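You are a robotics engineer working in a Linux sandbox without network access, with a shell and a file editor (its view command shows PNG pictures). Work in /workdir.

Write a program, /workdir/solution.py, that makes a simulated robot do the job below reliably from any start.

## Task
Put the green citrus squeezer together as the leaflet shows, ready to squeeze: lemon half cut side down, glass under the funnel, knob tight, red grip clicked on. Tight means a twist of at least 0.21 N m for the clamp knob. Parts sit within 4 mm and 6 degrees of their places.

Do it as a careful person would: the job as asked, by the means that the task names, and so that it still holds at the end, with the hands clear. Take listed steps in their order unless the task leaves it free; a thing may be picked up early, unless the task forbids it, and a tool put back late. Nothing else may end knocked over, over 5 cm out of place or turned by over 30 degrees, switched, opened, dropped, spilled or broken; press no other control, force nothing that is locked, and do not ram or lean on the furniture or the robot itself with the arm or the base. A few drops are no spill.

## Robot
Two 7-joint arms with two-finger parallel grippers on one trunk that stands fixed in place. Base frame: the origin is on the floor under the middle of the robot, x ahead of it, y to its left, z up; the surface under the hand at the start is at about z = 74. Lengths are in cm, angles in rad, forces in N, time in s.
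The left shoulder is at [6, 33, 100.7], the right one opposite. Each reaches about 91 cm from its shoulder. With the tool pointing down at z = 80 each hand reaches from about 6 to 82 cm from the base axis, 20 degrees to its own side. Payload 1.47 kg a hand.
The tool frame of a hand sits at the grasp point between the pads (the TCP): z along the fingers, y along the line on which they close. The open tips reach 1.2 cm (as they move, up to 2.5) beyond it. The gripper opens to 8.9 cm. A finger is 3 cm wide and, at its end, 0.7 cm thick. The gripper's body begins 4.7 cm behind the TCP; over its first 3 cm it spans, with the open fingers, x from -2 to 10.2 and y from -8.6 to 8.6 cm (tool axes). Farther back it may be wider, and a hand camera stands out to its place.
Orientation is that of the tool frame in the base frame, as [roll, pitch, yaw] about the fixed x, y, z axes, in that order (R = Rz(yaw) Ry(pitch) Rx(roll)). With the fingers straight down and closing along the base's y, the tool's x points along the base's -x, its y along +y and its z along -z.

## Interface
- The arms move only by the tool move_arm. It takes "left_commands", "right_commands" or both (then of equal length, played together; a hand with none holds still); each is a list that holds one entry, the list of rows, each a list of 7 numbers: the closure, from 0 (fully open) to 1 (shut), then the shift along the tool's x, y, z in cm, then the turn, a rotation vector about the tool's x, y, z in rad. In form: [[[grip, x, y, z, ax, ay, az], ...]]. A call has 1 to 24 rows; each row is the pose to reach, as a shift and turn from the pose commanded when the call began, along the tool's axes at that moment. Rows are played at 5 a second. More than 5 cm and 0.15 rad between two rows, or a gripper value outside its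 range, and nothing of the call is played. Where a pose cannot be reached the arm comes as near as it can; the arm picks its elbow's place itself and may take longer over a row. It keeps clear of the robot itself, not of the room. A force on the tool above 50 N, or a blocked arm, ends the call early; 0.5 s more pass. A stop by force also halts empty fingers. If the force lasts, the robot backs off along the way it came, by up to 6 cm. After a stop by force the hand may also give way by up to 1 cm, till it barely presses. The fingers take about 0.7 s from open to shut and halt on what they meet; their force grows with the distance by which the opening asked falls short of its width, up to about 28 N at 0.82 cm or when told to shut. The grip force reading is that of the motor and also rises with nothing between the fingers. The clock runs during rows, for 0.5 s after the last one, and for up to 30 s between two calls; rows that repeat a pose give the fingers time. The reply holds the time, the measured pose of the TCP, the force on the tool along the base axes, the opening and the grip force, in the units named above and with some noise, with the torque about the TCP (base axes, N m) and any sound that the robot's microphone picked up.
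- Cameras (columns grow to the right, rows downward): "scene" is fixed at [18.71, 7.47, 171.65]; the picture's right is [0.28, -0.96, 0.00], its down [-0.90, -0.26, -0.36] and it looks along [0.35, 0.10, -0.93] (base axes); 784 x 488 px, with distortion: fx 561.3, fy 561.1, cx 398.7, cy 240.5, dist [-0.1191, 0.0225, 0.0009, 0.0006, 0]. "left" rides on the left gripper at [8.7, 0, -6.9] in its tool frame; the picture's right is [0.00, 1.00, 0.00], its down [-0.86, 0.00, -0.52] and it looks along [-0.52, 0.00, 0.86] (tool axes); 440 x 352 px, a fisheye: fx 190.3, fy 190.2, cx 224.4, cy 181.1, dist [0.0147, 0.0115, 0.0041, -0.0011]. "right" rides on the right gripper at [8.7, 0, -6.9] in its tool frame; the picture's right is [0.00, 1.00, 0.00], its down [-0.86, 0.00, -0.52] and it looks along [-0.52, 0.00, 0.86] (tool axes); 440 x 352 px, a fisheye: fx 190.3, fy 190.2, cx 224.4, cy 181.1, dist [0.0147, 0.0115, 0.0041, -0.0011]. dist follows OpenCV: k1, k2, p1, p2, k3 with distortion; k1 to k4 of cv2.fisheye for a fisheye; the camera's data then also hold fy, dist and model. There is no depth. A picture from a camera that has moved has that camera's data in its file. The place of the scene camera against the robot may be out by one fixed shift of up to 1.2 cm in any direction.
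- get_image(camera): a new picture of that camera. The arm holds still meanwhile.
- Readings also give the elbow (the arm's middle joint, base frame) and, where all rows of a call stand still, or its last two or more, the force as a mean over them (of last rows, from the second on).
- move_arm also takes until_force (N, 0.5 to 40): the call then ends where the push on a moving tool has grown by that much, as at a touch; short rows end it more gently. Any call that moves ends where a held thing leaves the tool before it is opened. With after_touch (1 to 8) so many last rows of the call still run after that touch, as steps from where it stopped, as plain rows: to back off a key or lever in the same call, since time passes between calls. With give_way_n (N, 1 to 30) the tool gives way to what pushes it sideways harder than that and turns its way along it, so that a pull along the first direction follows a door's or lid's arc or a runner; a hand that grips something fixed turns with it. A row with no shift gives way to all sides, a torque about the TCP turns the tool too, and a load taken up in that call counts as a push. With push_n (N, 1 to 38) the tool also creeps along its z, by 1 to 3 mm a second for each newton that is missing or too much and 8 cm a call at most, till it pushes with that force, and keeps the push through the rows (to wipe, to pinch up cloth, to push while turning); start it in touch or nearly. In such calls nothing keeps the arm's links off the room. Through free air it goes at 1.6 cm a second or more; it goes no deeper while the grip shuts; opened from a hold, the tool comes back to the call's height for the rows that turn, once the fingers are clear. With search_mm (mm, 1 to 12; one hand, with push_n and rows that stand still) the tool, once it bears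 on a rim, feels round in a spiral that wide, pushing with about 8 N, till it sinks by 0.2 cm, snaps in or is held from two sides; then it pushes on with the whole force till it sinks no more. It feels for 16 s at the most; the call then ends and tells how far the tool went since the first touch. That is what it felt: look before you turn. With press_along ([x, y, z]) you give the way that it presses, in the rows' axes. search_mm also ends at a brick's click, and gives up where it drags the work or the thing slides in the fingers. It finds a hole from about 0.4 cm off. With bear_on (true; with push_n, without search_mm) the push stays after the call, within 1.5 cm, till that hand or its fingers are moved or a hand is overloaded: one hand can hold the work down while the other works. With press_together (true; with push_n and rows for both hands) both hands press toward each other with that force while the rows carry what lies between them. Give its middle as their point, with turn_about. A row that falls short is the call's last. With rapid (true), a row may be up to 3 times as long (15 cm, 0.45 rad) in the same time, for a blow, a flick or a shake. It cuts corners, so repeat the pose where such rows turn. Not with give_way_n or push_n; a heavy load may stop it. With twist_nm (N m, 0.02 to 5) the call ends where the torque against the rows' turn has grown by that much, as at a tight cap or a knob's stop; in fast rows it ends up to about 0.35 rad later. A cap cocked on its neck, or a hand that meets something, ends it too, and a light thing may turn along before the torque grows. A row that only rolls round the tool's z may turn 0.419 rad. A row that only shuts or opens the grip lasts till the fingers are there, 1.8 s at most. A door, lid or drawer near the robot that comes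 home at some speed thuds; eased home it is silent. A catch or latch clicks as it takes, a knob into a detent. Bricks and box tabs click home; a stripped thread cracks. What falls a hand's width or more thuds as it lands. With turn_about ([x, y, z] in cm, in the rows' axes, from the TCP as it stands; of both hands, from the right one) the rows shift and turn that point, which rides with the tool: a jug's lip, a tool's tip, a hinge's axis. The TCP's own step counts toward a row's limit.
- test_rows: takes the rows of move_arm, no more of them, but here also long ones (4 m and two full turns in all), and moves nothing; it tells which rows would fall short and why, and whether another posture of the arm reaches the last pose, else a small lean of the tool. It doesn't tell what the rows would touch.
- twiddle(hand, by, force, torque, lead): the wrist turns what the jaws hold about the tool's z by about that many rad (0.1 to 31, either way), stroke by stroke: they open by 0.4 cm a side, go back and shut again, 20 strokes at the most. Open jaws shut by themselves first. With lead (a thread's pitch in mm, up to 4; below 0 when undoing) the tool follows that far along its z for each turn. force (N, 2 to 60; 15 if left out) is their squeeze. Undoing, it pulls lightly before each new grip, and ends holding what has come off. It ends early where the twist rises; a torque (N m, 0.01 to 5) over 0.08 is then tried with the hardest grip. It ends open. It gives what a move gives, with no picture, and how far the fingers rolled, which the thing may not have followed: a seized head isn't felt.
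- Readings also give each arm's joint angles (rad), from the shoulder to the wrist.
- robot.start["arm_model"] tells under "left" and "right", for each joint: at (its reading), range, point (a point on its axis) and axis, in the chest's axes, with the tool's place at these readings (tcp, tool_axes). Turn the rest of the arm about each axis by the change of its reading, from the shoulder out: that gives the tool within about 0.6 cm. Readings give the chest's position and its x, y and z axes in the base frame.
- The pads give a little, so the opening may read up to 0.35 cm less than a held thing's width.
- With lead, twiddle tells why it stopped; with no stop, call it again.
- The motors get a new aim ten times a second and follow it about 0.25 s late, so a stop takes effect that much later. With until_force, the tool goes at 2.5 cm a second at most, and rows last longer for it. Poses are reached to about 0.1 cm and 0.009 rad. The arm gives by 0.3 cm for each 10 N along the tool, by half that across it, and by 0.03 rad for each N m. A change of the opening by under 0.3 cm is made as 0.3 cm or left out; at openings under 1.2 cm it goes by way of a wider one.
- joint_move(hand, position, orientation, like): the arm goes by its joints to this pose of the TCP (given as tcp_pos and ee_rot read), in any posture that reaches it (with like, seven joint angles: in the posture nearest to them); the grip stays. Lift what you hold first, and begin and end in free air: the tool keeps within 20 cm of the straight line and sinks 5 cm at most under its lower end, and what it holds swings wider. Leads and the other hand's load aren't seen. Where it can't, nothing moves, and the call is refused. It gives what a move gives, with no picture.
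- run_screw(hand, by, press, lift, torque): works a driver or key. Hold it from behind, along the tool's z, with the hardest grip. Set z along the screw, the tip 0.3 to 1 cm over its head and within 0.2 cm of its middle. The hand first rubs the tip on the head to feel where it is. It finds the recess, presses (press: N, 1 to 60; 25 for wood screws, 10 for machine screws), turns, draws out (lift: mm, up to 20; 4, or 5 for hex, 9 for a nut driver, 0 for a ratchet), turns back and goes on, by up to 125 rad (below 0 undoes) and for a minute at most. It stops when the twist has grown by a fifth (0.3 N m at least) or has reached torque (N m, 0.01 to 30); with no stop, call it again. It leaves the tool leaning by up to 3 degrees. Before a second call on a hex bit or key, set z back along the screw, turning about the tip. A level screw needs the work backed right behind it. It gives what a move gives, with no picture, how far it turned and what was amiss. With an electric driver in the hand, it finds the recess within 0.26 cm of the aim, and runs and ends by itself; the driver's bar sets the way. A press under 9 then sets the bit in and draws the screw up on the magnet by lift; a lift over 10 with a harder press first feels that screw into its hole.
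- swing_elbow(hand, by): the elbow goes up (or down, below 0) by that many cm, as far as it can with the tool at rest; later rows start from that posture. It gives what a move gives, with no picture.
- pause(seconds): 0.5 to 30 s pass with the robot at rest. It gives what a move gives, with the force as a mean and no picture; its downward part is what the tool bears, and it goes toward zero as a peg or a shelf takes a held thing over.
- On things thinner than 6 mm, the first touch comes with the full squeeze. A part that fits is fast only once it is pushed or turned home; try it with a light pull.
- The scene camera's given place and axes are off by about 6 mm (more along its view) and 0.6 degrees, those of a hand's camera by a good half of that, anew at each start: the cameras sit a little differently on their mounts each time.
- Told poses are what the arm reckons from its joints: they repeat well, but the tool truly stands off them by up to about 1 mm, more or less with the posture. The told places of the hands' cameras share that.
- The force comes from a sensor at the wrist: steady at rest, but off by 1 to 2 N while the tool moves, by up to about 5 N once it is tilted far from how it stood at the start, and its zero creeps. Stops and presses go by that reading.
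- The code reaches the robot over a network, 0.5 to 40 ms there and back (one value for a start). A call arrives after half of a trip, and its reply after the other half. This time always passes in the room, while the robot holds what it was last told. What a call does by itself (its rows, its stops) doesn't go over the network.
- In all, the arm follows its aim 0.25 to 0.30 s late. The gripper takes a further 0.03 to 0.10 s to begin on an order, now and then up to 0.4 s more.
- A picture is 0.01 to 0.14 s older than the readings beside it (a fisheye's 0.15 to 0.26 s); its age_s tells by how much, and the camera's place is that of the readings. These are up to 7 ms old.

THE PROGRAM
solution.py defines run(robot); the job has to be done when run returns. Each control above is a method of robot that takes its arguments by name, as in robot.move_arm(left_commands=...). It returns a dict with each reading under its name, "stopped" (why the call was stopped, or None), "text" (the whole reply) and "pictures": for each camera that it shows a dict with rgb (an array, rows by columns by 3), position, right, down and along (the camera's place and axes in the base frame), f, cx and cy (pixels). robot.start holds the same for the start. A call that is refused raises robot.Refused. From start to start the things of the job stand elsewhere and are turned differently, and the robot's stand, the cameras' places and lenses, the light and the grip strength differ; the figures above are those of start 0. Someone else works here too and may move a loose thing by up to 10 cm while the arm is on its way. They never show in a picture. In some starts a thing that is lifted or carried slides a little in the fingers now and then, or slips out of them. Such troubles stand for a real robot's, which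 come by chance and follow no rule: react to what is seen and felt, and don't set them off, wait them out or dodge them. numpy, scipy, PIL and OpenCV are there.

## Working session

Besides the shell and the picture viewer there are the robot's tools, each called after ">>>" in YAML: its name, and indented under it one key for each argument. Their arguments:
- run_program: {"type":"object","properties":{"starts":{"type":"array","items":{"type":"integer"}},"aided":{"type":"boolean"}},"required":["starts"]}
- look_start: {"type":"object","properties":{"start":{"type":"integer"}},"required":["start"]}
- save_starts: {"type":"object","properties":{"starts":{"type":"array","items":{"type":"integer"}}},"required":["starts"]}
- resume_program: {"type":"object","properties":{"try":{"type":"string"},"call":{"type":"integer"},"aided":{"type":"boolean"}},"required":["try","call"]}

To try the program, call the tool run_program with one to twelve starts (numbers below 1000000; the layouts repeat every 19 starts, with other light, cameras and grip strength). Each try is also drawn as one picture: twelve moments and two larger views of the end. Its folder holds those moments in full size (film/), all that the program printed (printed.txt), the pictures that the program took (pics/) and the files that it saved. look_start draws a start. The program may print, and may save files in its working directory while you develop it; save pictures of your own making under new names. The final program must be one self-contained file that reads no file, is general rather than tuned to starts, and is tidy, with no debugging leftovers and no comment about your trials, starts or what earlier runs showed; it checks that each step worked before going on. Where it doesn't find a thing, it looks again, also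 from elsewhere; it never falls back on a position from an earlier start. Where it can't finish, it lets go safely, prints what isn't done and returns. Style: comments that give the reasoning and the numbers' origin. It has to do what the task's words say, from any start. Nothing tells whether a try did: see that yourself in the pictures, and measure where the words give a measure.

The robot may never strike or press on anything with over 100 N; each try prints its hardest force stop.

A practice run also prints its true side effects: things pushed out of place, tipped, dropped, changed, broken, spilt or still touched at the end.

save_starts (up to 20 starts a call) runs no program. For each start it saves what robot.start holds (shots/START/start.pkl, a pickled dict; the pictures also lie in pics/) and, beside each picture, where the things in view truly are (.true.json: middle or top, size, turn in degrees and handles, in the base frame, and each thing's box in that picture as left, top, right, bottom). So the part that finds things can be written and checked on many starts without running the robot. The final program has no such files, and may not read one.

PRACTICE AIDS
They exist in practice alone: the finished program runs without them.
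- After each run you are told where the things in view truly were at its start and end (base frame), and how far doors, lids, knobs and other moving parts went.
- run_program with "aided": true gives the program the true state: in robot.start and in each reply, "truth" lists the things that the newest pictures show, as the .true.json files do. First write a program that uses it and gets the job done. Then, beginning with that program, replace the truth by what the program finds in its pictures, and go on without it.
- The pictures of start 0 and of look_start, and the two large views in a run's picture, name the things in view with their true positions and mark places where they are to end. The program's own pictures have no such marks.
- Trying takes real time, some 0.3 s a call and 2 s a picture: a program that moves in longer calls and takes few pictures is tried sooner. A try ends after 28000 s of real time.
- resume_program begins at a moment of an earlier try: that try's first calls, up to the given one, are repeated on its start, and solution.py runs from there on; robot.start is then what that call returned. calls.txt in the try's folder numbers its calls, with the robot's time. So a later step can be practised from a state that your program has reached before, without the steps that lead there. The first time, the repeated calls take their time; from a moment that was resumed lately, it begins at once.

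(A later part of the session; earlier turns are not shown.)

```bash
cd /workdir && cat src/80_mover.py src/85_watcher.py
```

```text
# ---------------------------------------------------------------- getting about

def view_pose(target, distance, azimuth, tilt):
    """The tool pose whose camera sees the target 9 degrees above the picture's middle, clear of the fingers."""
    R = pointing(azimuth, tilt)
    along = R @ CAMERA_MOUNT[:3, :3] @ unit([0, -0.16, 1])
    return pose(target - along * distance - R @ CAMERA_MOUNT[:3, 3], R)


REST = np.array([0, -0.26, 0, 2.04, 0, 1.35, 0])  # elbow up, fingers down: the arms' posture at the start
CLEAR_HEIGHT = TABLE + 30  # a TCP this high passes over stand and leaflet


class Mover(Body):
    """Moves the hands round what is known to stand on the table."""

    def __init__(self, robot):
        super().__init__(robot)
        self.things = []
        self.wall = 92.0  # the nearest that the room's wall is taken to be until the leaflet has been found
        self.parks = {h: [pose((36, 50 * side(h), TABLE + 34), pointing(a * side(h), 0)) for a in (-1, 2, -2, 3)]
                      for h in HANDS}
        self.rest = {h: self.arms[h].solve(self.parks[h][0][None], REST)[0][0] for h in HANDS}

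    def load(self, hand):
        return next((t for t in self.things if t.carrier == hand), None)

    def room(self, hand, without=None, parked=False):
        """The obstacles for one arm, with the other one where it is or where it parks."""
        points = [apply(t.pose, t.shape.skin) for t in self.things if t is not without and t.carrier is None]
        arm = self.arms[other(hand)].whole(self.rest[other(hand)], 8) if parked else self.whole_arm(other(hand))
        return Room(np.vstack([np.zeros((1, 3))] + points), self.wall, arm, self.arms[hand].shoulder)

    def route_to(self, hand, goal, tail, room, gap):
        return plan_route(self.arms[hand], self.joints(hand), self.tool(hand), goal, room, gap, self.load(hand), tail)

    def drive(self, hand, path, room, opening=None, rest=0):
        """Play a planned path, at half speed where the hand is near a thing or low enough to meet an unseen one."""
        arm, gap, load = self.arms[hand], self.gap(hand), self.load(hand)
        joints, _, clear = follow(arm, self.joints(hand)[None], [path], room, gap, load)
        middles, radii, _ = arm.balls(joints[0], gap, load)
        slow = (clear[0] < 2.5) | ((middles[..., 2] - radii).min(1) < TABLE + 10)
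        rows = [T for a, b, gently in zip([self.tool(hand)] + path, path, slow)
                for T in straight(a, b, 1.6 if gently else 4, 0.08 if gently else 0.14)]
        return self.play(hand, rows + rows[-1:] * rest, opening)

    def travel(self, hand, goals, tail=lambda goal: (), opening=None, rest=2):
        """Go to the first of the goals to which a way is found, if need be by way of the parking place."""
        gap = max(self.gap(hand), opening or 0)
        for detour in (True,) if bent_back(self.joints(hand)) and not self.load(hand) else (False, True):
            if detour:
                self.park(hand, afresh=True)
            room = self.room(hand)
            for goal in goals:
                path = self.route_to(hand, goal, tail(goal), room, gap)
                if path is not None:
                    if self.drive(hand, path, room, opening, rest):
                        self.give_way(hand)
                        raise Stuck(f"the {hand} hand met something on its way")
                    return goal
        raise NoWay(f"no way for the {hand} hand")

    def give_way(self, hand):
        """After an unforeseen touch: 3 cm along the push, and upward."""
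        force = self.reading(hand, "contact_force")
        self.line(hand, shifted(self.tool(hand), 2 * unit(force) * (np.linalg.norm(force) > 4) + EZ), 0.8)

    def parked(self, hand):
        return np.linalg.norm(self.tool(hand)[:3, 3] - self.parks[hand][0][:3, 3]) < 1.5

    def park(self, hand, afresh=False):
        """Take a hand out of the other's way; afresh also undoes what the elbow has drifted."""
        for _ in range(6):
            bent = bent_back(self.joints(hand))
            if self.parked(hand) and not bent:
                break
            room = self.room(hand)
            paths = (self.route_to(hand, goal, (), room, self.gap(hand)) for goal in self.parks[hand])
            path = (bent and self.unbending(hand, room)) or next(filter(None, paths), None)
            if path is None:
                self.feel(hand, 3 * EZ - 3 * self.tool(hand)[:3, 2])  # out of the corner that it is in
            elif self.drive(hand, path, room):
                self.give_way(hand)
        if not self.parked(hand):
            raise Stuck(f"the {hand} hand can't leave the table")
        if np.abs(self.joints(hand) - self.rest[hand])[:6].max() > (0.3 if afresh else 0.7):
            goal = self.parks[hand][0]
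            try:
                self.do("joint_move", hand=hand, position=goal[:3, 3].tolist(), like=self.rest[hand].tolist(),
                        orientation=Rotation.from_matrix(goal[:3, :3]).as_euler("xyz").tolist())
            except NoWay:
                self.note("REFUSED", self.joints(hand))
                pass  # the posture that the arm has will do

    def unbending(self, hand, room):
        """A path to the parking place for a wrist that is bent back: right through its straight posture, then round.

        Where that would meet something, some of the upper joints go to their rest first.
        """
        arm, here, rest = self.arms[hand], self.joints(hand), self.rest[hand]
        for first in ([1, 3], [], [1], [0, 1, 2, 3]):
            via = np.where(np.isin(range(7), first), rest, here)
            stops = [here, via, np.r_[via[:5], 0.8, via[6]], rest]
            way = [np.linspace(a, b, 2 + int(np.linalg.norm(b - a) / 0.08))[1:] for a, b in zip(stops, stops[1:])]
            path = list(arm.forward(np.vstack(way))[2])
            joints, _, clear = follow(arm, here[None], [path], room, self.gap(hand), self.load(hand))
            if clear.min() > np.clip(clear[0, 0] - 0.1, 1, 2) and not bent_back(joints[0, -1]):
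                return path
        return None

    def radial(self, hand, point):
        x, y = np.asarray(point)[:2] - self.arms[hand].shoulder[:2]
        return np.arctan2(y, x)

    def views(self, hand, target, distance, azimuth, tilt, margin=2.0):
        """Poses for a look at the target that the arm can take, the nearest to the wished one first."""
        arm, room = self.arms[hand], self.room(hand, parked=True)
        options = np.array(list(product((0, 4, 9), np.arange(-6, 7) * 0.25, (0, -0.2, 0.2, -0.4, 0.4))))
        poses = np.array([view_pose(target, distance + d, azimuth + a, tilt + t) for d, a, t in options])
        Q, error = arm.solve(poses, self.rest[hand])
        cost = np.abs(options) @ (0.15, 1.5, 2) + 2 * (1 - np.minimum(arm.room(Q) / 0.5, 1)) ** 2
        good = np.flatnonzero((error < 0.1) & (arm.room(Q) > 0.15))
        if len(good):
            good = good[room.clearance(*arm.balls(Q[good], FULL_GAP, self.load(hand))) > margin]
        return list(poses[good[np.argsort(cost[good])][:4]])

    def look(self, hand, target, distance, azimuth, tilt, margin=2.0):
        """A picture of the target from about there, in a list; none where the arm can't get there."""
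        goals = self.views(hand, target, distance, azimuth, tilt, margin)
        if not goals:
            return []
        self.park(other(hand))
        try:
            self.travel(hand, goals)
        except Stuck:
            return []
        return [self.snap(hand)]


# ---------------------------------------------------------------- keeping track

class Moved(Stuck):
    """Things aren't where they were thought to be."""

    def __init__(self, things):
        super().__init__(" and ".join(f"the {t.kind}" for t in things) + " not where expected")
        self.things = things


class Blocked(Moved):
    """The way to a part is barred: it, or a thing near it, may be elsewhere by now."""


class Nudged(Stuck):
    """The stand is a few mm from where it was measured."""


class Watcher(Mover):
    """Finds the things of the job and keeps track of them."""

    def __init__(self, robot):
        super().__init__(robot)
        self.stand = self.others = self.top = None
        self.fitted, self.strayed = [], []  # the parts that are in place, and those that have had to be searched for
        self.jolted = False  # the stand may have been nudged since it was measured
        self.vain_searches = 0  # after each, the views are taken from elsewhere

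    def snap(self, name):
        picture = super().snap(name)
        picture.loads = [Thing(t.kind, t.pose, t.carrier) for t in self.things if t.carrier]
        return picture

    def overviews(self, turn=0.0):
        """Four views from above all that stands on the table; between them they show the arms' whole reach."""
        for hand, (x, y, azimuth) in product(HANDS, ((52, 32, -0.7), (56, 6, -1.0))):
            target = np.array([x, y * side(hand), TABLE])
            for picture in self.look(hand, target, 41, self.radial(hand, target) + (azimuth + turn) * side(hand), 0):
                yield TopView(picture)

    def hand_for(self, point):
        """The hand on that side, unless it is full."""
        hand = HANDS[int(point[1] < 5)]
        return other(hand) if self.load(hand) else hand

    def closer_views(self, points, distance=23, turn=0.0):
        """Two views of each group of these points."""
        points = np.array(points)
        while len(points):
            near = np.linalg.norm(points[:, None, :2] - points[:, :2], axis=2) < 15
            group = near[near.sum(1).argmax()]
            target = np.r_[(points[group].min(0) + points[group].max(0))[:2] / 2, TABLE + 1]
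            points, hand = points[~group], self.hand_for(target)
            for azimuth in (0.5 + turn, 1.8 + turn):
                for picture in self.look(hand, target, distance, self.radial(hand, target) + azimuth * side(hand), 0):
                    yield TopView(picture)

    def survey(self):
        """Find stand and leaflet from above, learn on the stand how the cameras sit, then find the parts."""
        for hand in HANDS:
            self.line(hand, shifted(self.tool(hand), max(0, CLEAR_HEIGHT + 4 - self.tool(hand)[2, 3]) * EZ))
        for turn in (0.0, 0.0, 1.6, -1.2) * 2:
            try:
                overviews, closer = self.find_landmarks(turn), self.learn_mounts()
                views = [TopView(view.picture) for view in overviews] + closer  # laid out anew with the true mounts
                break
            except Stuck:
                self.note("TROUBLE", "survey", repr(__import__("sys").exc_info()[1]))
                self.rise()
        else:
            raise Stuck("the stand wasn't found")
        for leaflet in (t for t in self.things if t.kind == "leaflet"):
            measure(on_table(leaflet, 0.7, 0.02), [v.picture for v in views], [self.stand])
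        self.things += self.find([kind for kind, _, _ in STEPS], views)
        self.see_clutter(views)
        self.top = max(patches(table_top(views), 0), key=np.sum)

    def rise(self, height=CLEAR_HEIGHT):
        """Take the hands up, feeling their way, as what stands near them isn't known."""
        for hand in HANDS:
            tool = self.tool(hand)
            if tool[2, 3] < height - 1:
                self.feel(hand, (height - tool[2, 3]) * unit(EZ - 0.3 * tool[:3, 2]), force=6)

    def find_landmarks(self, turn):
        unseen = Shape(1, 3).block(rectangle(30, 100, -50, 70), 0, 25, weight=0)
        self.things = [Thing("other", pose((0, 0, TABLE)), shape=unseen)]
        for hand in HANDS:
            self.park(hand, afresh=True)
        views = list(self.overviews(turn))
        self.stand, leaflet = views and find_stand(views), views and find_leaflet(views)
        if not self.stand or not leaflet or leaflet.pose[0, 3] < self.stand.pose[0, 3]:
            raise Stuck("the stand isn't in sight with the leaflet behind it")
        for view in views:
            self.expect_stand(view.picture)
        self.things, self.others = [self.stand, leaflet], None
        self.wall = leaflet.pose[0, 3] + 17  # its strut needs that much table behind it
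        self.see_clutter(views)
        return views

    def expect_stand(self, picture):
        """Before the mounts are known a picture may show the stand 1.5 cm off; beyond that it has been moved."""
        stand = Thing("stand", self.stand.pose)
        if measure(on_table(stand, 0.8, 0.04), [picture], []) < 0.3 and support(stand, [picture], [])[1] > 60:
            raise Moved([self.stand])

    @property
    def known(self):
        return [t for t in self.things if t is not self.others]

    def see_clutter(self, views):
        self.things, self.others = self.known, clutter(views, self.known)
        self.things.append(self.others)

    def learn_mounts(self):
        """Each camera looks at the stand from four sides."""
        pictures, target = [], apply(self.stand.pose, (2.5, 0, 9))
        for hand, (azimuth, tilt) in product(HANDS[::-1], ((-1.5, 0), (-0.5, 0.5), (0.5, 0.1), (1.5, 0.5))):
            for picture in self.look(hand, target, 25, self.radial(hand, target) + azimuth * side(hand), tilt, 2.5):
                self.expect_stand(picture)
                pictures.append(picture)
        for camera in self.cameras.values():
            camera.fix = np.eye(4)
        calibrate([on_table(self.stand, 1, 0.05)] + [open_fingers(hand) for hand in HANDS], pictures, [self.stand],
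                  list(self.cameras.values()), 0.6)
        agreeing = [p.camera.name for p in pictures if support(self.stand, [p], [])[0] > 0.42]
        self.note("calibrated", np.array([support(self.stand, [p], [])[0] for p in pictures]))
        if len(agreeing) < len(pictures) or min(map(agreeing.count, HANDS)) < 2:
            raise Stuck("the views of the stand don't agree")
        return [TopView(picture) for picture in pictures]

    def find(self, kinds, views, dropped=False):
        """Find parts in the views; go closer where they show a find dimly, or a spot that may be a missing part."""
        def dim(place):
            return max(view.worth(place, view.seen) for view in views) < 4.5

        sure, left, visited = [], list(kinds), [np.zeros(3)]
        for _ in range(4):
            scores = find_parts(left, views, self.known + sure, dropped)
            found, places = sure + list(scores), [part.middle for part in scores]
            if len(found) < len(kinds):
                places += [spot.middle for spot in spots(views, self.known + found) if spot.radius < 12]
            places = list(filter(dim, places)) + [part.middle for part in scores if lodged(part)]
            places = [p for p in places if np.linalg.norm(p - visited, axis=1).min() > 6]
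            if not places:
                break
            for part in (p for p, score in scores.items() if score > 0.4 and not dim(p.middle) and not lodged(p)):
                sure.append(part)
                left.remove(part.kind)
            views += self.closer_views(places, turn=-1.0 * dropped)
            visited += places
        return found

    def search(self, lost):
        """Find things anew: round where they were, then all over the table, then once more from other sides.

        What isn't found is kept as clutter only; returns whether all were found.
        """
        if self.stand in lost:
            self.search_stand(nearby=False)
        self.rise(TABLE + 14)  # the fingers then pass over the head, the tallest part, wherever it now stands
        lost = [t for t in lost if t is not self.stand]
        self.strayed += lost
        self.things = [t for t in self.things if t not in lost]
        places, views, turn = [t.middle for t in lost], [], wrap(0.6 * self.vain_searches, 2.2)
        for more in (self.closer_views(places, 30, turn), self.overviews(turn),
                     self.closer_views(places, 25, turn - 1.6), self.overviews(turn + 1.6)):
            views += more if lost else ()
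            self.follow_shoves(views)
            for found in self.find([t.kind for t in lost], views, dropped=True) if lost and views else ():
                alike = [t for t in lost if t.kind == found.kind]
                thing = min(alike, key=lambda t: np.linalg.norm(t.middle - found.middle))
                upended = found.kind in PANS and found.pose[2, 2] < 0  # only a touch is trusted with that
                thing.pose = found.pose @ end_for_end(found.kind) if upended else found.pose
                lost.remove(thing)
                self.things.append(thing)
                heaps = self.others.shape
                apart = np.linalg.norm((heaps.skin - thing.middle)[:, :2], axis=1)
                heaps.skin = heaps.skin[apart > thing.shape.ball[1] + 1]
        if lost and views:
            self.vain_searches += 1
            self.see_clutter(views)
        return not lost

    def follow_shoves(self, views):
        """A part that falls may shove its neighbours by a cm or two."""
        for thing in (t for t in self.loose if t.kind != "leaflet" and t.carrier is None):
            seen, others = Thing(thing.kind, thing.pose), [t for t in self.things if t is not thing]
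            pictures = [view.picture for view in views if view.worth(thing.middle, view.seen) > 4.5]
            before = support(seen, pictures, others)[0]
            if len(pictures) > 1 and measure(on_table(seen, 0.9, 0.2), pictures, others) > max(0.45, 1.5 * before):
                self.note("SHOVED", thing.kind, before, seen.middle - thing.middle)
                thing.pose = seen.pose

    def search_stand(self, nearby=True):
        """Measure the stand anew: from three sides where it stood, or else from high above."""
        if nearby:
            seen = self.built()
            pictures, doubt = self.inspect(self.stand, 25, (-1.2, 0, 1.2)), on_table(seen, 0.4, 0.04)
            score = measure(doubt, pictures, self.loose)
            self.note("restand", len(pictures), score, doubt.x[[0, 1, 5]])
            if score > 0.5:
                return self.move_stand(seen.pose)
        self.rise()
        reach = Shape(1, 2).lathe([(11, 0), (11, 24)], weight=0)  # all that the column may now stand in
        self.things.append(Thing("other", self.stand.pose, shape=reach))
        try:
            for turn in (0.0, -1.6, 1.2):
                stand = find_stand(list(self.closer_views([self.stand.middle], 41, turn)), self.built().shape)
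                if stand:
                    self.move_stand(stand.pose)
                    self.jolted = True
                    return
        finally:
            self.things.pop()
        raise Stuck("the stand is nowhere to be seen")

    def built(self):
        """The stand with what the fitted parts hide of it."""
        parts = [(t.shape, inv(self.stand.pose) @ t.pose) for t in self.fitted]
        return Thing("stand", self.stand.pose, shape=self.stand.shape.covered_by(parts))

    @property
    def loose(self):
        return [t for t in self.known if t is not self.stand and t not in self.fitted]

    def crowd(self, part):
        """The part, and the loose parts that a hand reaching for it could meet, the nearest first."""
        near = [t for t in self.loose if t.kind != "leaflet" and np.linalg.norm(t.middle - part.middle) < 10]
        return sorted({part, *near}, key=lambda t: np.linalg.norm(t.middle - part.middle))

    def move_stand(self, to):
        change, self.jolted = to @ inv(self.stand.pose), False
        for thing in [self.stand] + self.fitted:
            thing.pose = change @ thing.pose

    def check_stand(self, picture):
        """One picture measures the stand to about 2 mm: enough to tell that it has been moved or nudged."""
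        seen = Thing("stand", self.stand.pose)
        doubt = Unknown(seen, (0.3, 0.3, 0.02, 0, 0, 0.03), pose(seen.pose[:3, 3]))
        others = [t for t in self.things if t is not self.stand]
        score, (before, outline) = measure(doubt, [picture], others), support(self.stand, [picture], others)
        self.note("stand", before, score, outline, doubt.x[[0, 1, 5]])
        if outline > 60 and score < 0.35:
            raise Moved([self.stand])
        if outline > 60 and before < 0.6 * score and np.linalg.norm(doubt.x * (1, 1, 0, 0, 0, 6)) > 0.25:
            self.jolted = True
            raise Nudged("the stand has been nudged")

    def check_loose(self, picture, but):
        """Anything loose near the hand that the picture should show, and doesn't, may now stand in its way.

        In its place even the polished rod has 30 % of its outline on edges; chance gives an empty place up to 20 %.
        """
        gone = []
        for thing in self.loose + [self.stand]:
            if np.linalg.norm((thing.middle - but.middle)[:2]) < 22 and thing is not but and thing.kind != "leaflet":
                score, outline = support(thing, [picture], self.things, 1.5)
                self.note("  near", thing.kind, score, outline)
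                gone += [thing] * bool(outline > 40 and score < 0.29)
        if gone:
            raise Moved(gone)

    def note(self, *what):
        pass

    def inspect(self, thing, distance=20, azimuths=(-0.8, 0.8)):
        """Pictures of a thing from several sides, taken by the hand that is free and nearer."""
        target = thing.middle
        hands = sorted(HANDS, key=lambda h: (bool(self.load(h)), np.linalg.norm(self.tool(h)[:3, 3] - target)))
        pictures = []
        for hand, azimuth in product(hands, azimuths):
            if len(pictures) < len(azimuths):
                pictures += self.look(hand, target, distance, self.radial(hand, target) + azimuth * side(hand), 0.5)
        return pictures
```

```bash
cd /workdir && cat src/50_arm.py src/60_body.py; cat dev/n8.py dev/res.sh dev/stub.py dev/mk.sh
```

```text
# ---------------------------------------------------------------- the arms

TURN_COST = 20.0  # cm of shift that count as much as 1 rad of turn
ROW_SHIFT, ROW_TURN = 3.0, 0.13  # a row in free air; the limits are 5 cm and 0.15 rad


class Arm:
    """Kinematics from the told arm model. Its least-change tracking matches the robot's own choice of elbow."""

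    def __init__(self, start, hand):
        model, chest, axes = start["arm_model"][hand], np.array(start["chest position"]), np.array(start["chest axes"])
        self.home = np.array(model["at"])
        self.low, self.high = np.array(model["range"]).T
        self.points, self.axes = np.array(model["point"]) @ axes + chest, unit(np.array(model["axis"]) @ axes)
        self.tool = pose(np.array(model["tcp"]) @ axes + chest,
                         Rotation.from_matrix((np.array(model["tool_axes"]) @ axes).T).as_matrix())
        self.cross = np.array([np.cross(np.eye(3), a) for a in self.axes])
        self.cross2 = self.cross @ self.cross
        self.shoulder = self.points[0]

    def forward(self, Q):
        """Joint points, joint axes and tool poses for rows of joint angles."""
        d = (Q - self.home)[..., None, None]
        turns = np.eye(3) + np.sin(d) * self.cross + (1 - np.cos(d)) * self.cross2
        R, t = np.tile(np.eye(3), (len(Q), 1, 1)), np.zeros((len(Q), 3))
        points, axes, T = np.empty((len(Q), 7, 3)), np.empty((len(Q), 7, 3)), np.zeros((len(Q), 4, 4))
        for j in range(7):
            points[:, j], axes[:, j] = R @ self.points[j] + t, R @ self.axes[j]
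            R = R @ turns[:, j]
            t = points[:, j] - R @ self.points[j]
        T[:, :3, :3], T[:, :3, 3], T[:, 3, 3] = R @ self.tool[:3, :3], R @ self.tool[:3, 3] + t, 1
        return points, axes, T

    def track(self, Q, goals, rounds, free_roll=False):
        """Joint angles for the goal poses, reached from Q by the least change; and the error that is left."""
        low, high = self.low.copy(), self.high.copy()
        if free_roll:
            low[6], high[6] = -20, 20
        for k in range(rounds + 1):
            points, axes, T = self.forward(Q)
            turn = rotvec(goals[:, :3, :3] @ T[:, :3, :3].transpose(0, 2, 1))
            error = np.c_[goals[:, :3, 3] - T[:, :3, 3], TURN_COST * turn]
            if k == rounds:
                return Q, np.linalg.norm(error, axis=1)
            J = np.concatenate([np.cross(axes, T[:, None, :3, 3] - points), TURN_COST * axes], 2)
            willing = J * np.clip(np.minimum(Q - low, high - Q) / 0.3, 0.02, 1)[..., None]
            step = (willing @ np.linalg.solve(J.transpose(0, 2, 1) @ willing + np.eye(6), error[..., None]))[..., 0]
            step *= np.minimum(1, 0.3 / (np.abs(step).max(1, keepdims=True) + 1e-9))
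            Q = np.clip(Q + step, low + 0.02, high - 0.02)

    def solve(self, goals, rest):
        """The postures in which the arm arrives at the goals from its rest posture, wrist roll within its range."""
        Q, start = np.tile(rest, (len(goals), 1)), self.forward(rest[None])[2][0]
        lean = np.array([swing(start[:3, 2], g[:3, 2]) for g in goals])
        for f in np.linspace(0, 1, 9)[1:]:
            between = np.tile(np.eye(4), (len(goals), 1, 1))
            between[:, :3, :3] = Rotation.from_rotvec(f * lean).as_matrix() @ start[:3, :3]
            between[:, :3, 3] = start[:3, 3] + f * (goals[:, :3, 3] - start[:3, 3])
            Q, _ = self.track(Q, between, 2, True)
        _, axes, T = self.forward(Q)
        Q[:, 6] += (rotvec(goals[:, :3, :3] @ T[:, :3, :3].transpose(0, 2, 1)) * axes[:, 6]).sum(1)
        Q, error = self.track(Q, goals, 6, True)
        Q[:, 6] = wrap(Q[:, 6])
        return Q, error

    def room(self, Q):
        """How far the joints are from their ends; the elbow's end is the stretched arm, at 0.41 rad."""
        return np.minimum(np.minimum(Q - self.low, self.high - Q).min(-1), Q[..., 3] - 0.41)

    def balls(self, Q, gap, load=None):
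        """Middles and radii of balls that hold hand, load and forearm; and how many of them belong to the hand."""
        points, _, T = self.forward(Q)
        local = hand_balls(round(gap, 1))
        if load is not None:
            local = np.vstack([local, np.c_[apply(load.pose, load.shape.beads), np.full(len(load.shape.beads), 0.2)]])
        f = np.linspace(0, 1, 7)[:, None]
        middles = [T[:, None, :3, 3] + local[:, :3] @ T[:, :3, :3].transpose(0, 2, 1),
                   points[:, None, 4] * (1 - f) + points[:, None, 3] * f]
        return np.concatenate(middles, 1), np.r_[local[:, 3], 7.0, 6.5, 6.0, 6.0, 6.5, 7.0, 7.5], len(local)

    def whole(self, q, gap):
        """Rows of x, y, z and radius for the entire arm, down to its foot."""
        middles, radii, _ = self.balls(q[None], gap)
        elbow = self.forward(q[None])[0][0, 3]
        trunk = np.vstack([np.linspace(elbow, self.shoulder, 6)[1:], self.shoulder - EZ * np.array([[8], [16], [24]])])
        return np.vstack([np.c_[middles[0], radii], np.c_[trunk, np.full(len(trunk), 8.0)]])


def bent_back(Q):
    """Whether the wrist is bent the wrong way, where its range is only half as wide."""
    return Q[..., 5] < 0


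class Room:
    """What an arm must keep clear of: skin points, the table, the wall behind it, and the robot itself."""

    def __init__(self, points, wall, other_arm, shoulder):
        self.tree, self.wall, self.shoulder = cKDTree(points), wall, shoulder
        self.other = other_arm[other_arm[:, 3] > 2]

    def clearance(self, middles, radii, hand_count):
        gaps = np.empty(middles.shape[:2])
        for group in (radii < 1, (radii >= 1) & (radii < 3), radii >= 3):
            far = radii[group].max() + 3
            distance = self.tree.query(middles[:, group], distance_upper_bound=far)[0]
            gaps[:, group] = np.minimum(distance, far)
        gaps = np.minimum(gaps, self.wall - middles[..., 0]) - radii
        # The table's height is well known, so fingertips and load may come close to it.
        above = middles[..., 2] - TABLE - radii
        gaps = np.minimum(gaps, np.where(radii < 1, np.maximum(above, 12 * above), above))
        large = radii > 2
        robot = np.linalg.norm(middles[:, large, None] - self.other[:, :3], axis=3) - self.other[:, 3]
        # The robot keeps some 3 cm from itself; the arm's own foot and shoulder are 9 cm thick.
        own = middles[:, :hand_count + 1] - self.shoulder
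        own[..., 2] = np.maximum(own[..., 2] - 4, 0)
        own = np.linalg.norm(own, axis=2) - radii[:hand_count + 1] - 9
        return np.min([gaps.min(1), (robot.min(2) - radii[large]).min(1) - 3, own.min(1) - 1], 0).clip(max=3)


def straight(a, b, shift=ROW_SHIFT, turn=ROW_TURN):
    """Poses from a (left out) to b along a straight line."""
    d, w = b[:3, 3] - a[:3, 3], rotvec(b[:3, :3] @ a[:3, :3].T)
    n = int(max(1, np.ceil(np.linalg.norm(d) / shift - 1e-6), np.ceil(np.linalg.norm(w) / turn - 1e-6)))
    return [pose(a[:3, 3] + f * d, pose(turn=f * w)[:3, :3] @ a[:3, :3]) for f in np.arange(1, n + 1) / n]


def turnings(a, b):
    """Ways to turn from a to b, as (angle, function of 0..1): either way round the upright or the tool's axis."""
    Ra, Rb, ways = a[:3, :3], b[:3, :3], []
    lean = swing(Ra[:, 2], Rb[:, 2])
    roll = yaw_of((pose(turn=lean)[:3, :3] @ Ra).T @ Rb)
    tip = swing(EZ, Ra @ Rb.T @ EZ) * -1
    spin = yaw_of(Rb @ (pose(turn=tip)[:3, :3] @ Ra).T)
    for extra in (0, 2 * np.pi):
        r, s = roll - np.copysign(extra, roll), spin - np.copysign(extra, spin)
        ways.append((np.linalg.norm(tip) + abs(s), lambda f, s=s: (yawed(f * s) @ pose(turn=f * tip))[:3, :3] @ Ra))
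        if min(-Ra[2, 2], -Rb[2, 2]) < 0.99:
            ways.append((np.linalg.norm(lean) + abs(r) + 0.5,
                         lambda f, r=r: pose(turn=f * lean)[:3, :3] @ Ra @ yawed(f * r)[:3, :3]))
    return ways


def route(a, b, vias, turning):
    """Poses from a to b through the points vias; the tool turns between the first and the last of them."""
    angle, turned = turning
    line = np.array(vias, float)
    far = np.r_[0, np.cumsum(np.linalg.norm(np.diff(line, axis=0), axis=1) + 1e-6)]
    n = int(max(1, np.ceil(far[-1] / ROW_SHIFT), np.ceil(angle / ROW_TURN)))
    middle = [pose([np.interp(f * far[-1], far, column) for column in line.T], turned(f)) for f in np.arange(n + 1) / n]
    first = straight(a, middle[0]) if np.linalg.norm(line[0] - a[:3, 3]) > 0.01 else []
    last = straight(middle[-1], b) if np.linalg.norm(line[-1] - b[:3, 3]) > 0.01 else []
    return first + middle[1:] + last


def via_choices(a, b):
    """Batches of waypoints: the direct line, then over things, then round them nearer the robot, then anywhere."""
    p, q = a[:3, 3], b[:3, 3]

    def at(point, z):
        return np.r_[point[:2], max(point[2], TABLE + z)]

    yield [[p, q], [p + 3 * EZ, q + 3 * EZ], [p - 6 * a[:3, 2], q - 6 * b[:3, 2]]]
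    heights = (12, 19, 27, 33, 40)
    yield [v for z in heights for v in ([at(p, z), at(q, z)], [at(p, z), q], [p, at(q, z)])]
    yield [[at(p, min(z, 14)), (x, (p[1] + q[1]) / 2, TABLE + z), at(q, min(z, 14))]
           for x in (32, 42, 52) for z in (14, 26, 36)]
    rng = np.random.default_rng(1)
    for spread in (6, 10, 14, 18):
        yield [[p + rng.uniform(0, 6) * unit(EZ * rng.random() - a[:3, 2]),
                at(p + rng.normal(size=3) * spread - EX * spread / 2, 10),
                at(q + rng.normal(size=3) * spread - EX * spread / 2, 10),
                q + rng.uniform(0, 6) * unit(EZ * rng.random() - b[:3, 2])] for _ in range(14)]


def follow(arm, Q, paths, room, gap, load, free_roll=False):
    """Track several paths at once. Returns, per path and pose, joints, tracking error and clearance."""
    n = max(map(len, paths))
    goals = np.array([list(p) + [p[-1]] * (n - len(p)) for p in paths])
    joints, errors = np.empty((len(paths), n, 7)), np.empty((len(paths), n))
    for k in range(n):
        Q, errors[:, k] = arm.track(Q, goals[:, k], 3, free_roll)
        joints[:, k] = Q
    clear = np.full(errors.shape, -9.0)
    for i in np.flatnonzero(errors.max(1) < 0.2):
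        m = len(paths[i])
        clear[i, :m] = room.clearance(*arm.balls(joints[i, :m], gap, load))
        clear[i, m:] = clear[i, m - 1]
    return joints, errors, clear


def plan_route(arm, q, a, b, room, gap, load, tail=()):
    """The shortest of many ways from a to b that the arm can follow, and from whose end it can go on along tail."""
    ways = turnings(a, b)
    here = room.clearance(*arm.balls(q[None], gap, load))[0]
    for batch in via_choices(a, b):
        paths = [route(a, b, vias, way) for vias in batch for way in ways]
        joints, _, clear = follow(arm, np.tile(q, (len(paths), 1)), paths, room, gap, load)
        for i in np.argsort([len(p) for p in paths] + 50 * bent_back(joints[:, -1]), kind="stable"):
            places = np.array([T[:3, 3] for T in paths[i]])
            n, there = len(places), clear[i, len(places) - 1]
            # 1.2 cm to spare, except where the way has to begin or end closer than that.
            needed = np.min([np.full(n, 1.2), here - 0.1 + 0.1 * np.linalg.norm(places - a[:3, 3], axis=1),
                             max(there, 0.15) - 0.1 + 0.1 * np.linalg.norm(places - b[:3, 3], axis=1)], 0)
            jump = np.abs(np.diff(np.vstack([q, joints[i, :n]]), axis=0)).max()
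            slack = min(0.045, arm.room(q) - 0.01)
            if (clear[i, :n] < needed).any() or jump > 0.45 or arm.room(joints[i, :n]).min() < slack:
                continue
            if len(tail):
                after, error, free = follow(arm, joints[i, n - 1:n], [tail], room, gap, None)
                if error.max() > 0.1 or free.min() < -0.1 or arm.room(after).min() < 0.04:
                    continue
            return paths[i]
    return None


# ---------------------------------------------------------------- the robot

class Stuck(Exception):
    """A step can't be done as things are."""


class NoWay(Stuck):
    """No path was found; nothing has been touched."""


class Body:
    """The robot's controls in terms of poses in the base frame, and its newest readings."""

    def __init__(self, robot):
        self.robot, self.reply = robot, robot.start
        self.arms = {hand: Arm(robot.start, hand) for hand in HANDS}
        self.cameras = {hand: Camera(hand) for hand in HANDS}
        self.closure = dict.fromkeys(HANDS, 0.0)
        self.sounds = []

    def do(self, control, **arguments):
        try:
            self.reply = getattr(self.robot, control)(**arguments)
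        except self.robot.Refused as refusal:
            raise NoWay(f"{control} was refused: {refusal}") from None
        if self.reply.get("heard"):
            self.sounds.append(str(self.reply["heard"]))
        return self.reply

    def reading(self, hand, name):
        return np.array(self.reply[f"{hand}_{name}"], float)

    def tool(self, hand):
        return pose(self.reading(hand, "tcp_pos"), Rotation.from_euler("xyz", self.reading(hand, "ee_rot")).as_matrix())

    def gap(self, hand):
        return max(0.0, float(self.reading(hand, "finger_gap")))

    def joints(self, hand):
        return self.reading(hand, "joint angles")

    def whole_arm(self, hand):
        return self.arms[hand].whole(self.joints(hand), self.gap(hand))

    def play(self, hand, poses, opening=None, **options):
        """Take the tool through the poses; returns why it was stopped, or None."""
        if opening is not None:
            self.closure[hand] = float(np.clip(1 - opening / FULL_GAP, 0, 1))
        poses = list(poses)
        while poses:
            here = self.tool(hand)
            poses = straight(here, poses[0], 4.5, 0.14) + poses[1:]
            steps = np.array([np.r_[T[:3, 3], rotvec(T[:3, :3])] for T in (inv(here) @ T for T in poses[:24])])
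            # Far from a call's first pose the rotation vectors spread: begin anew before they pass the limit.
            wide = np.flatnonzero(np.linalg.norm(np.diff(steps[:, 3:], axis=0), axis=1) > 0.148)
            count = wide[0] + 1 if len(wide) else len(steps)
            rows = [[self.closure[hand], *map(float, step)] for step in steps[:count]]
            if self.do("move_arm", **{f"{hand}_commands": [rows]}, **options)["stopped"]:
                return self.reply["stopped"]
            poses = poses[count:]
        return None

    def line(self, hand, goal, step=ROW_SHIFT, rest=0, **options):
        """Go straight to the goal in rows of that step, and stand there for some rows more."""
        return self.play(hand, straight(self.tool(hand), goal, step) + [goal] * rest, **options)

    def feel(self, hand, way, enough=0.15, force=4.0):
        """Go slowly along the way until something is met; returns the distance that is left.

        A stop takes effect a row late: rows of 2.5 mm keep what that adds under 20 N, and they are half as long over
        the last stretch, where a touch is expected and is enough. Before that a stop counts only when it repeats,
        as the force reading wanders while the tool moves.
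        """
        end, left = self.tool(hand)[:3, 3] + way, np.linalg.norm(way)
        for attempt in range(10):
            here, near, goal = (shifted(self.tool(hand), far * unit(way)) for far in (0, max(left - enough, 0), left))
            stopped = self.play(hand, straight(here, near, 0.25) + straight(near, goal, 0.125), until_force=force)
            before, left = left, (end - self.tool(hand)[:3, 3]) @ unit(way)
            if not stopped or left < enough or (attempt and before - left < 0.15):
                break
        return left

    def settle(self, hand, goal):
        """Go to the goal, and once more for what the arm fell short."""
        return self.line(hand, goal, 1.2) or self.line(hand, goal)

    def jaws(self, hand, opening):
        return self.play(hand, [self.tool(hand)], opening)

    def stand_still(self, hand):
        """Two rows at rest: the forces are then given as a mean, and a picture shows the tool where it is."""
        return self.play(hand, [self.tool(hand)] * 2)

    def snap(self, name):
        data = self.robot.get_image(camera=name)["pictures"][name]
        return Picture(data, self.cameras[name], {h: self.tool(h) for h in HANDS}, {h: self.gap(h) for h in HANDS},
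                       {h: self.whole_arm(h) for h in HANDS})
from drv import *
j=pickle.load(open('/workdir/runs/092_start206/state_stuck.pkl','rb'))
for t in j.things: t.shape=t.shape or SHAPES[t.kind]
p=j.load('right'); print(fmt(p.pose@j.grasp.at),fmt(j.tool('right')))
print(len(j.places_to_put(p,None)),len(j.free_places(p)))
for put,lies in puttings('lemon'):
    T=yawed(0,(50,-5,TABLE))@put@inv(p.pose); print(fmt(put),fmt(T),fmt(yawed(0,(50,-5,TABLE))@put@j.grasp.at))
#!/bin/bash
# res.sh RUN k upto : solution.py resumes from that state
cd /workdir; dev/mk.sh
cat > solution.py <<EOT
import os
os.environ['OMP_NUM_THREADS']=os.environ['OPENBLAS_NUM_THREADS']='1'
import sys; sys.path.insert(0,'/workdir/dev')
from drv import *
def run(robot): go(robot,'/workdir/runs/$1/state_$2.pkl',$3)
EOT
grep "== state $2 " runs/$1/notes.txt
import os
os.environ['OMP_NUM_THREADS']=os.environ['OPENBLAS_NUM_THREADS']='1'
import sys; sys.path.insert(0,'/workdir/dev')
from drv import *
def run(robot): go(robot)
#!/bin/bash
cd /workdir; cat src/*.py > dev/lib.py
```

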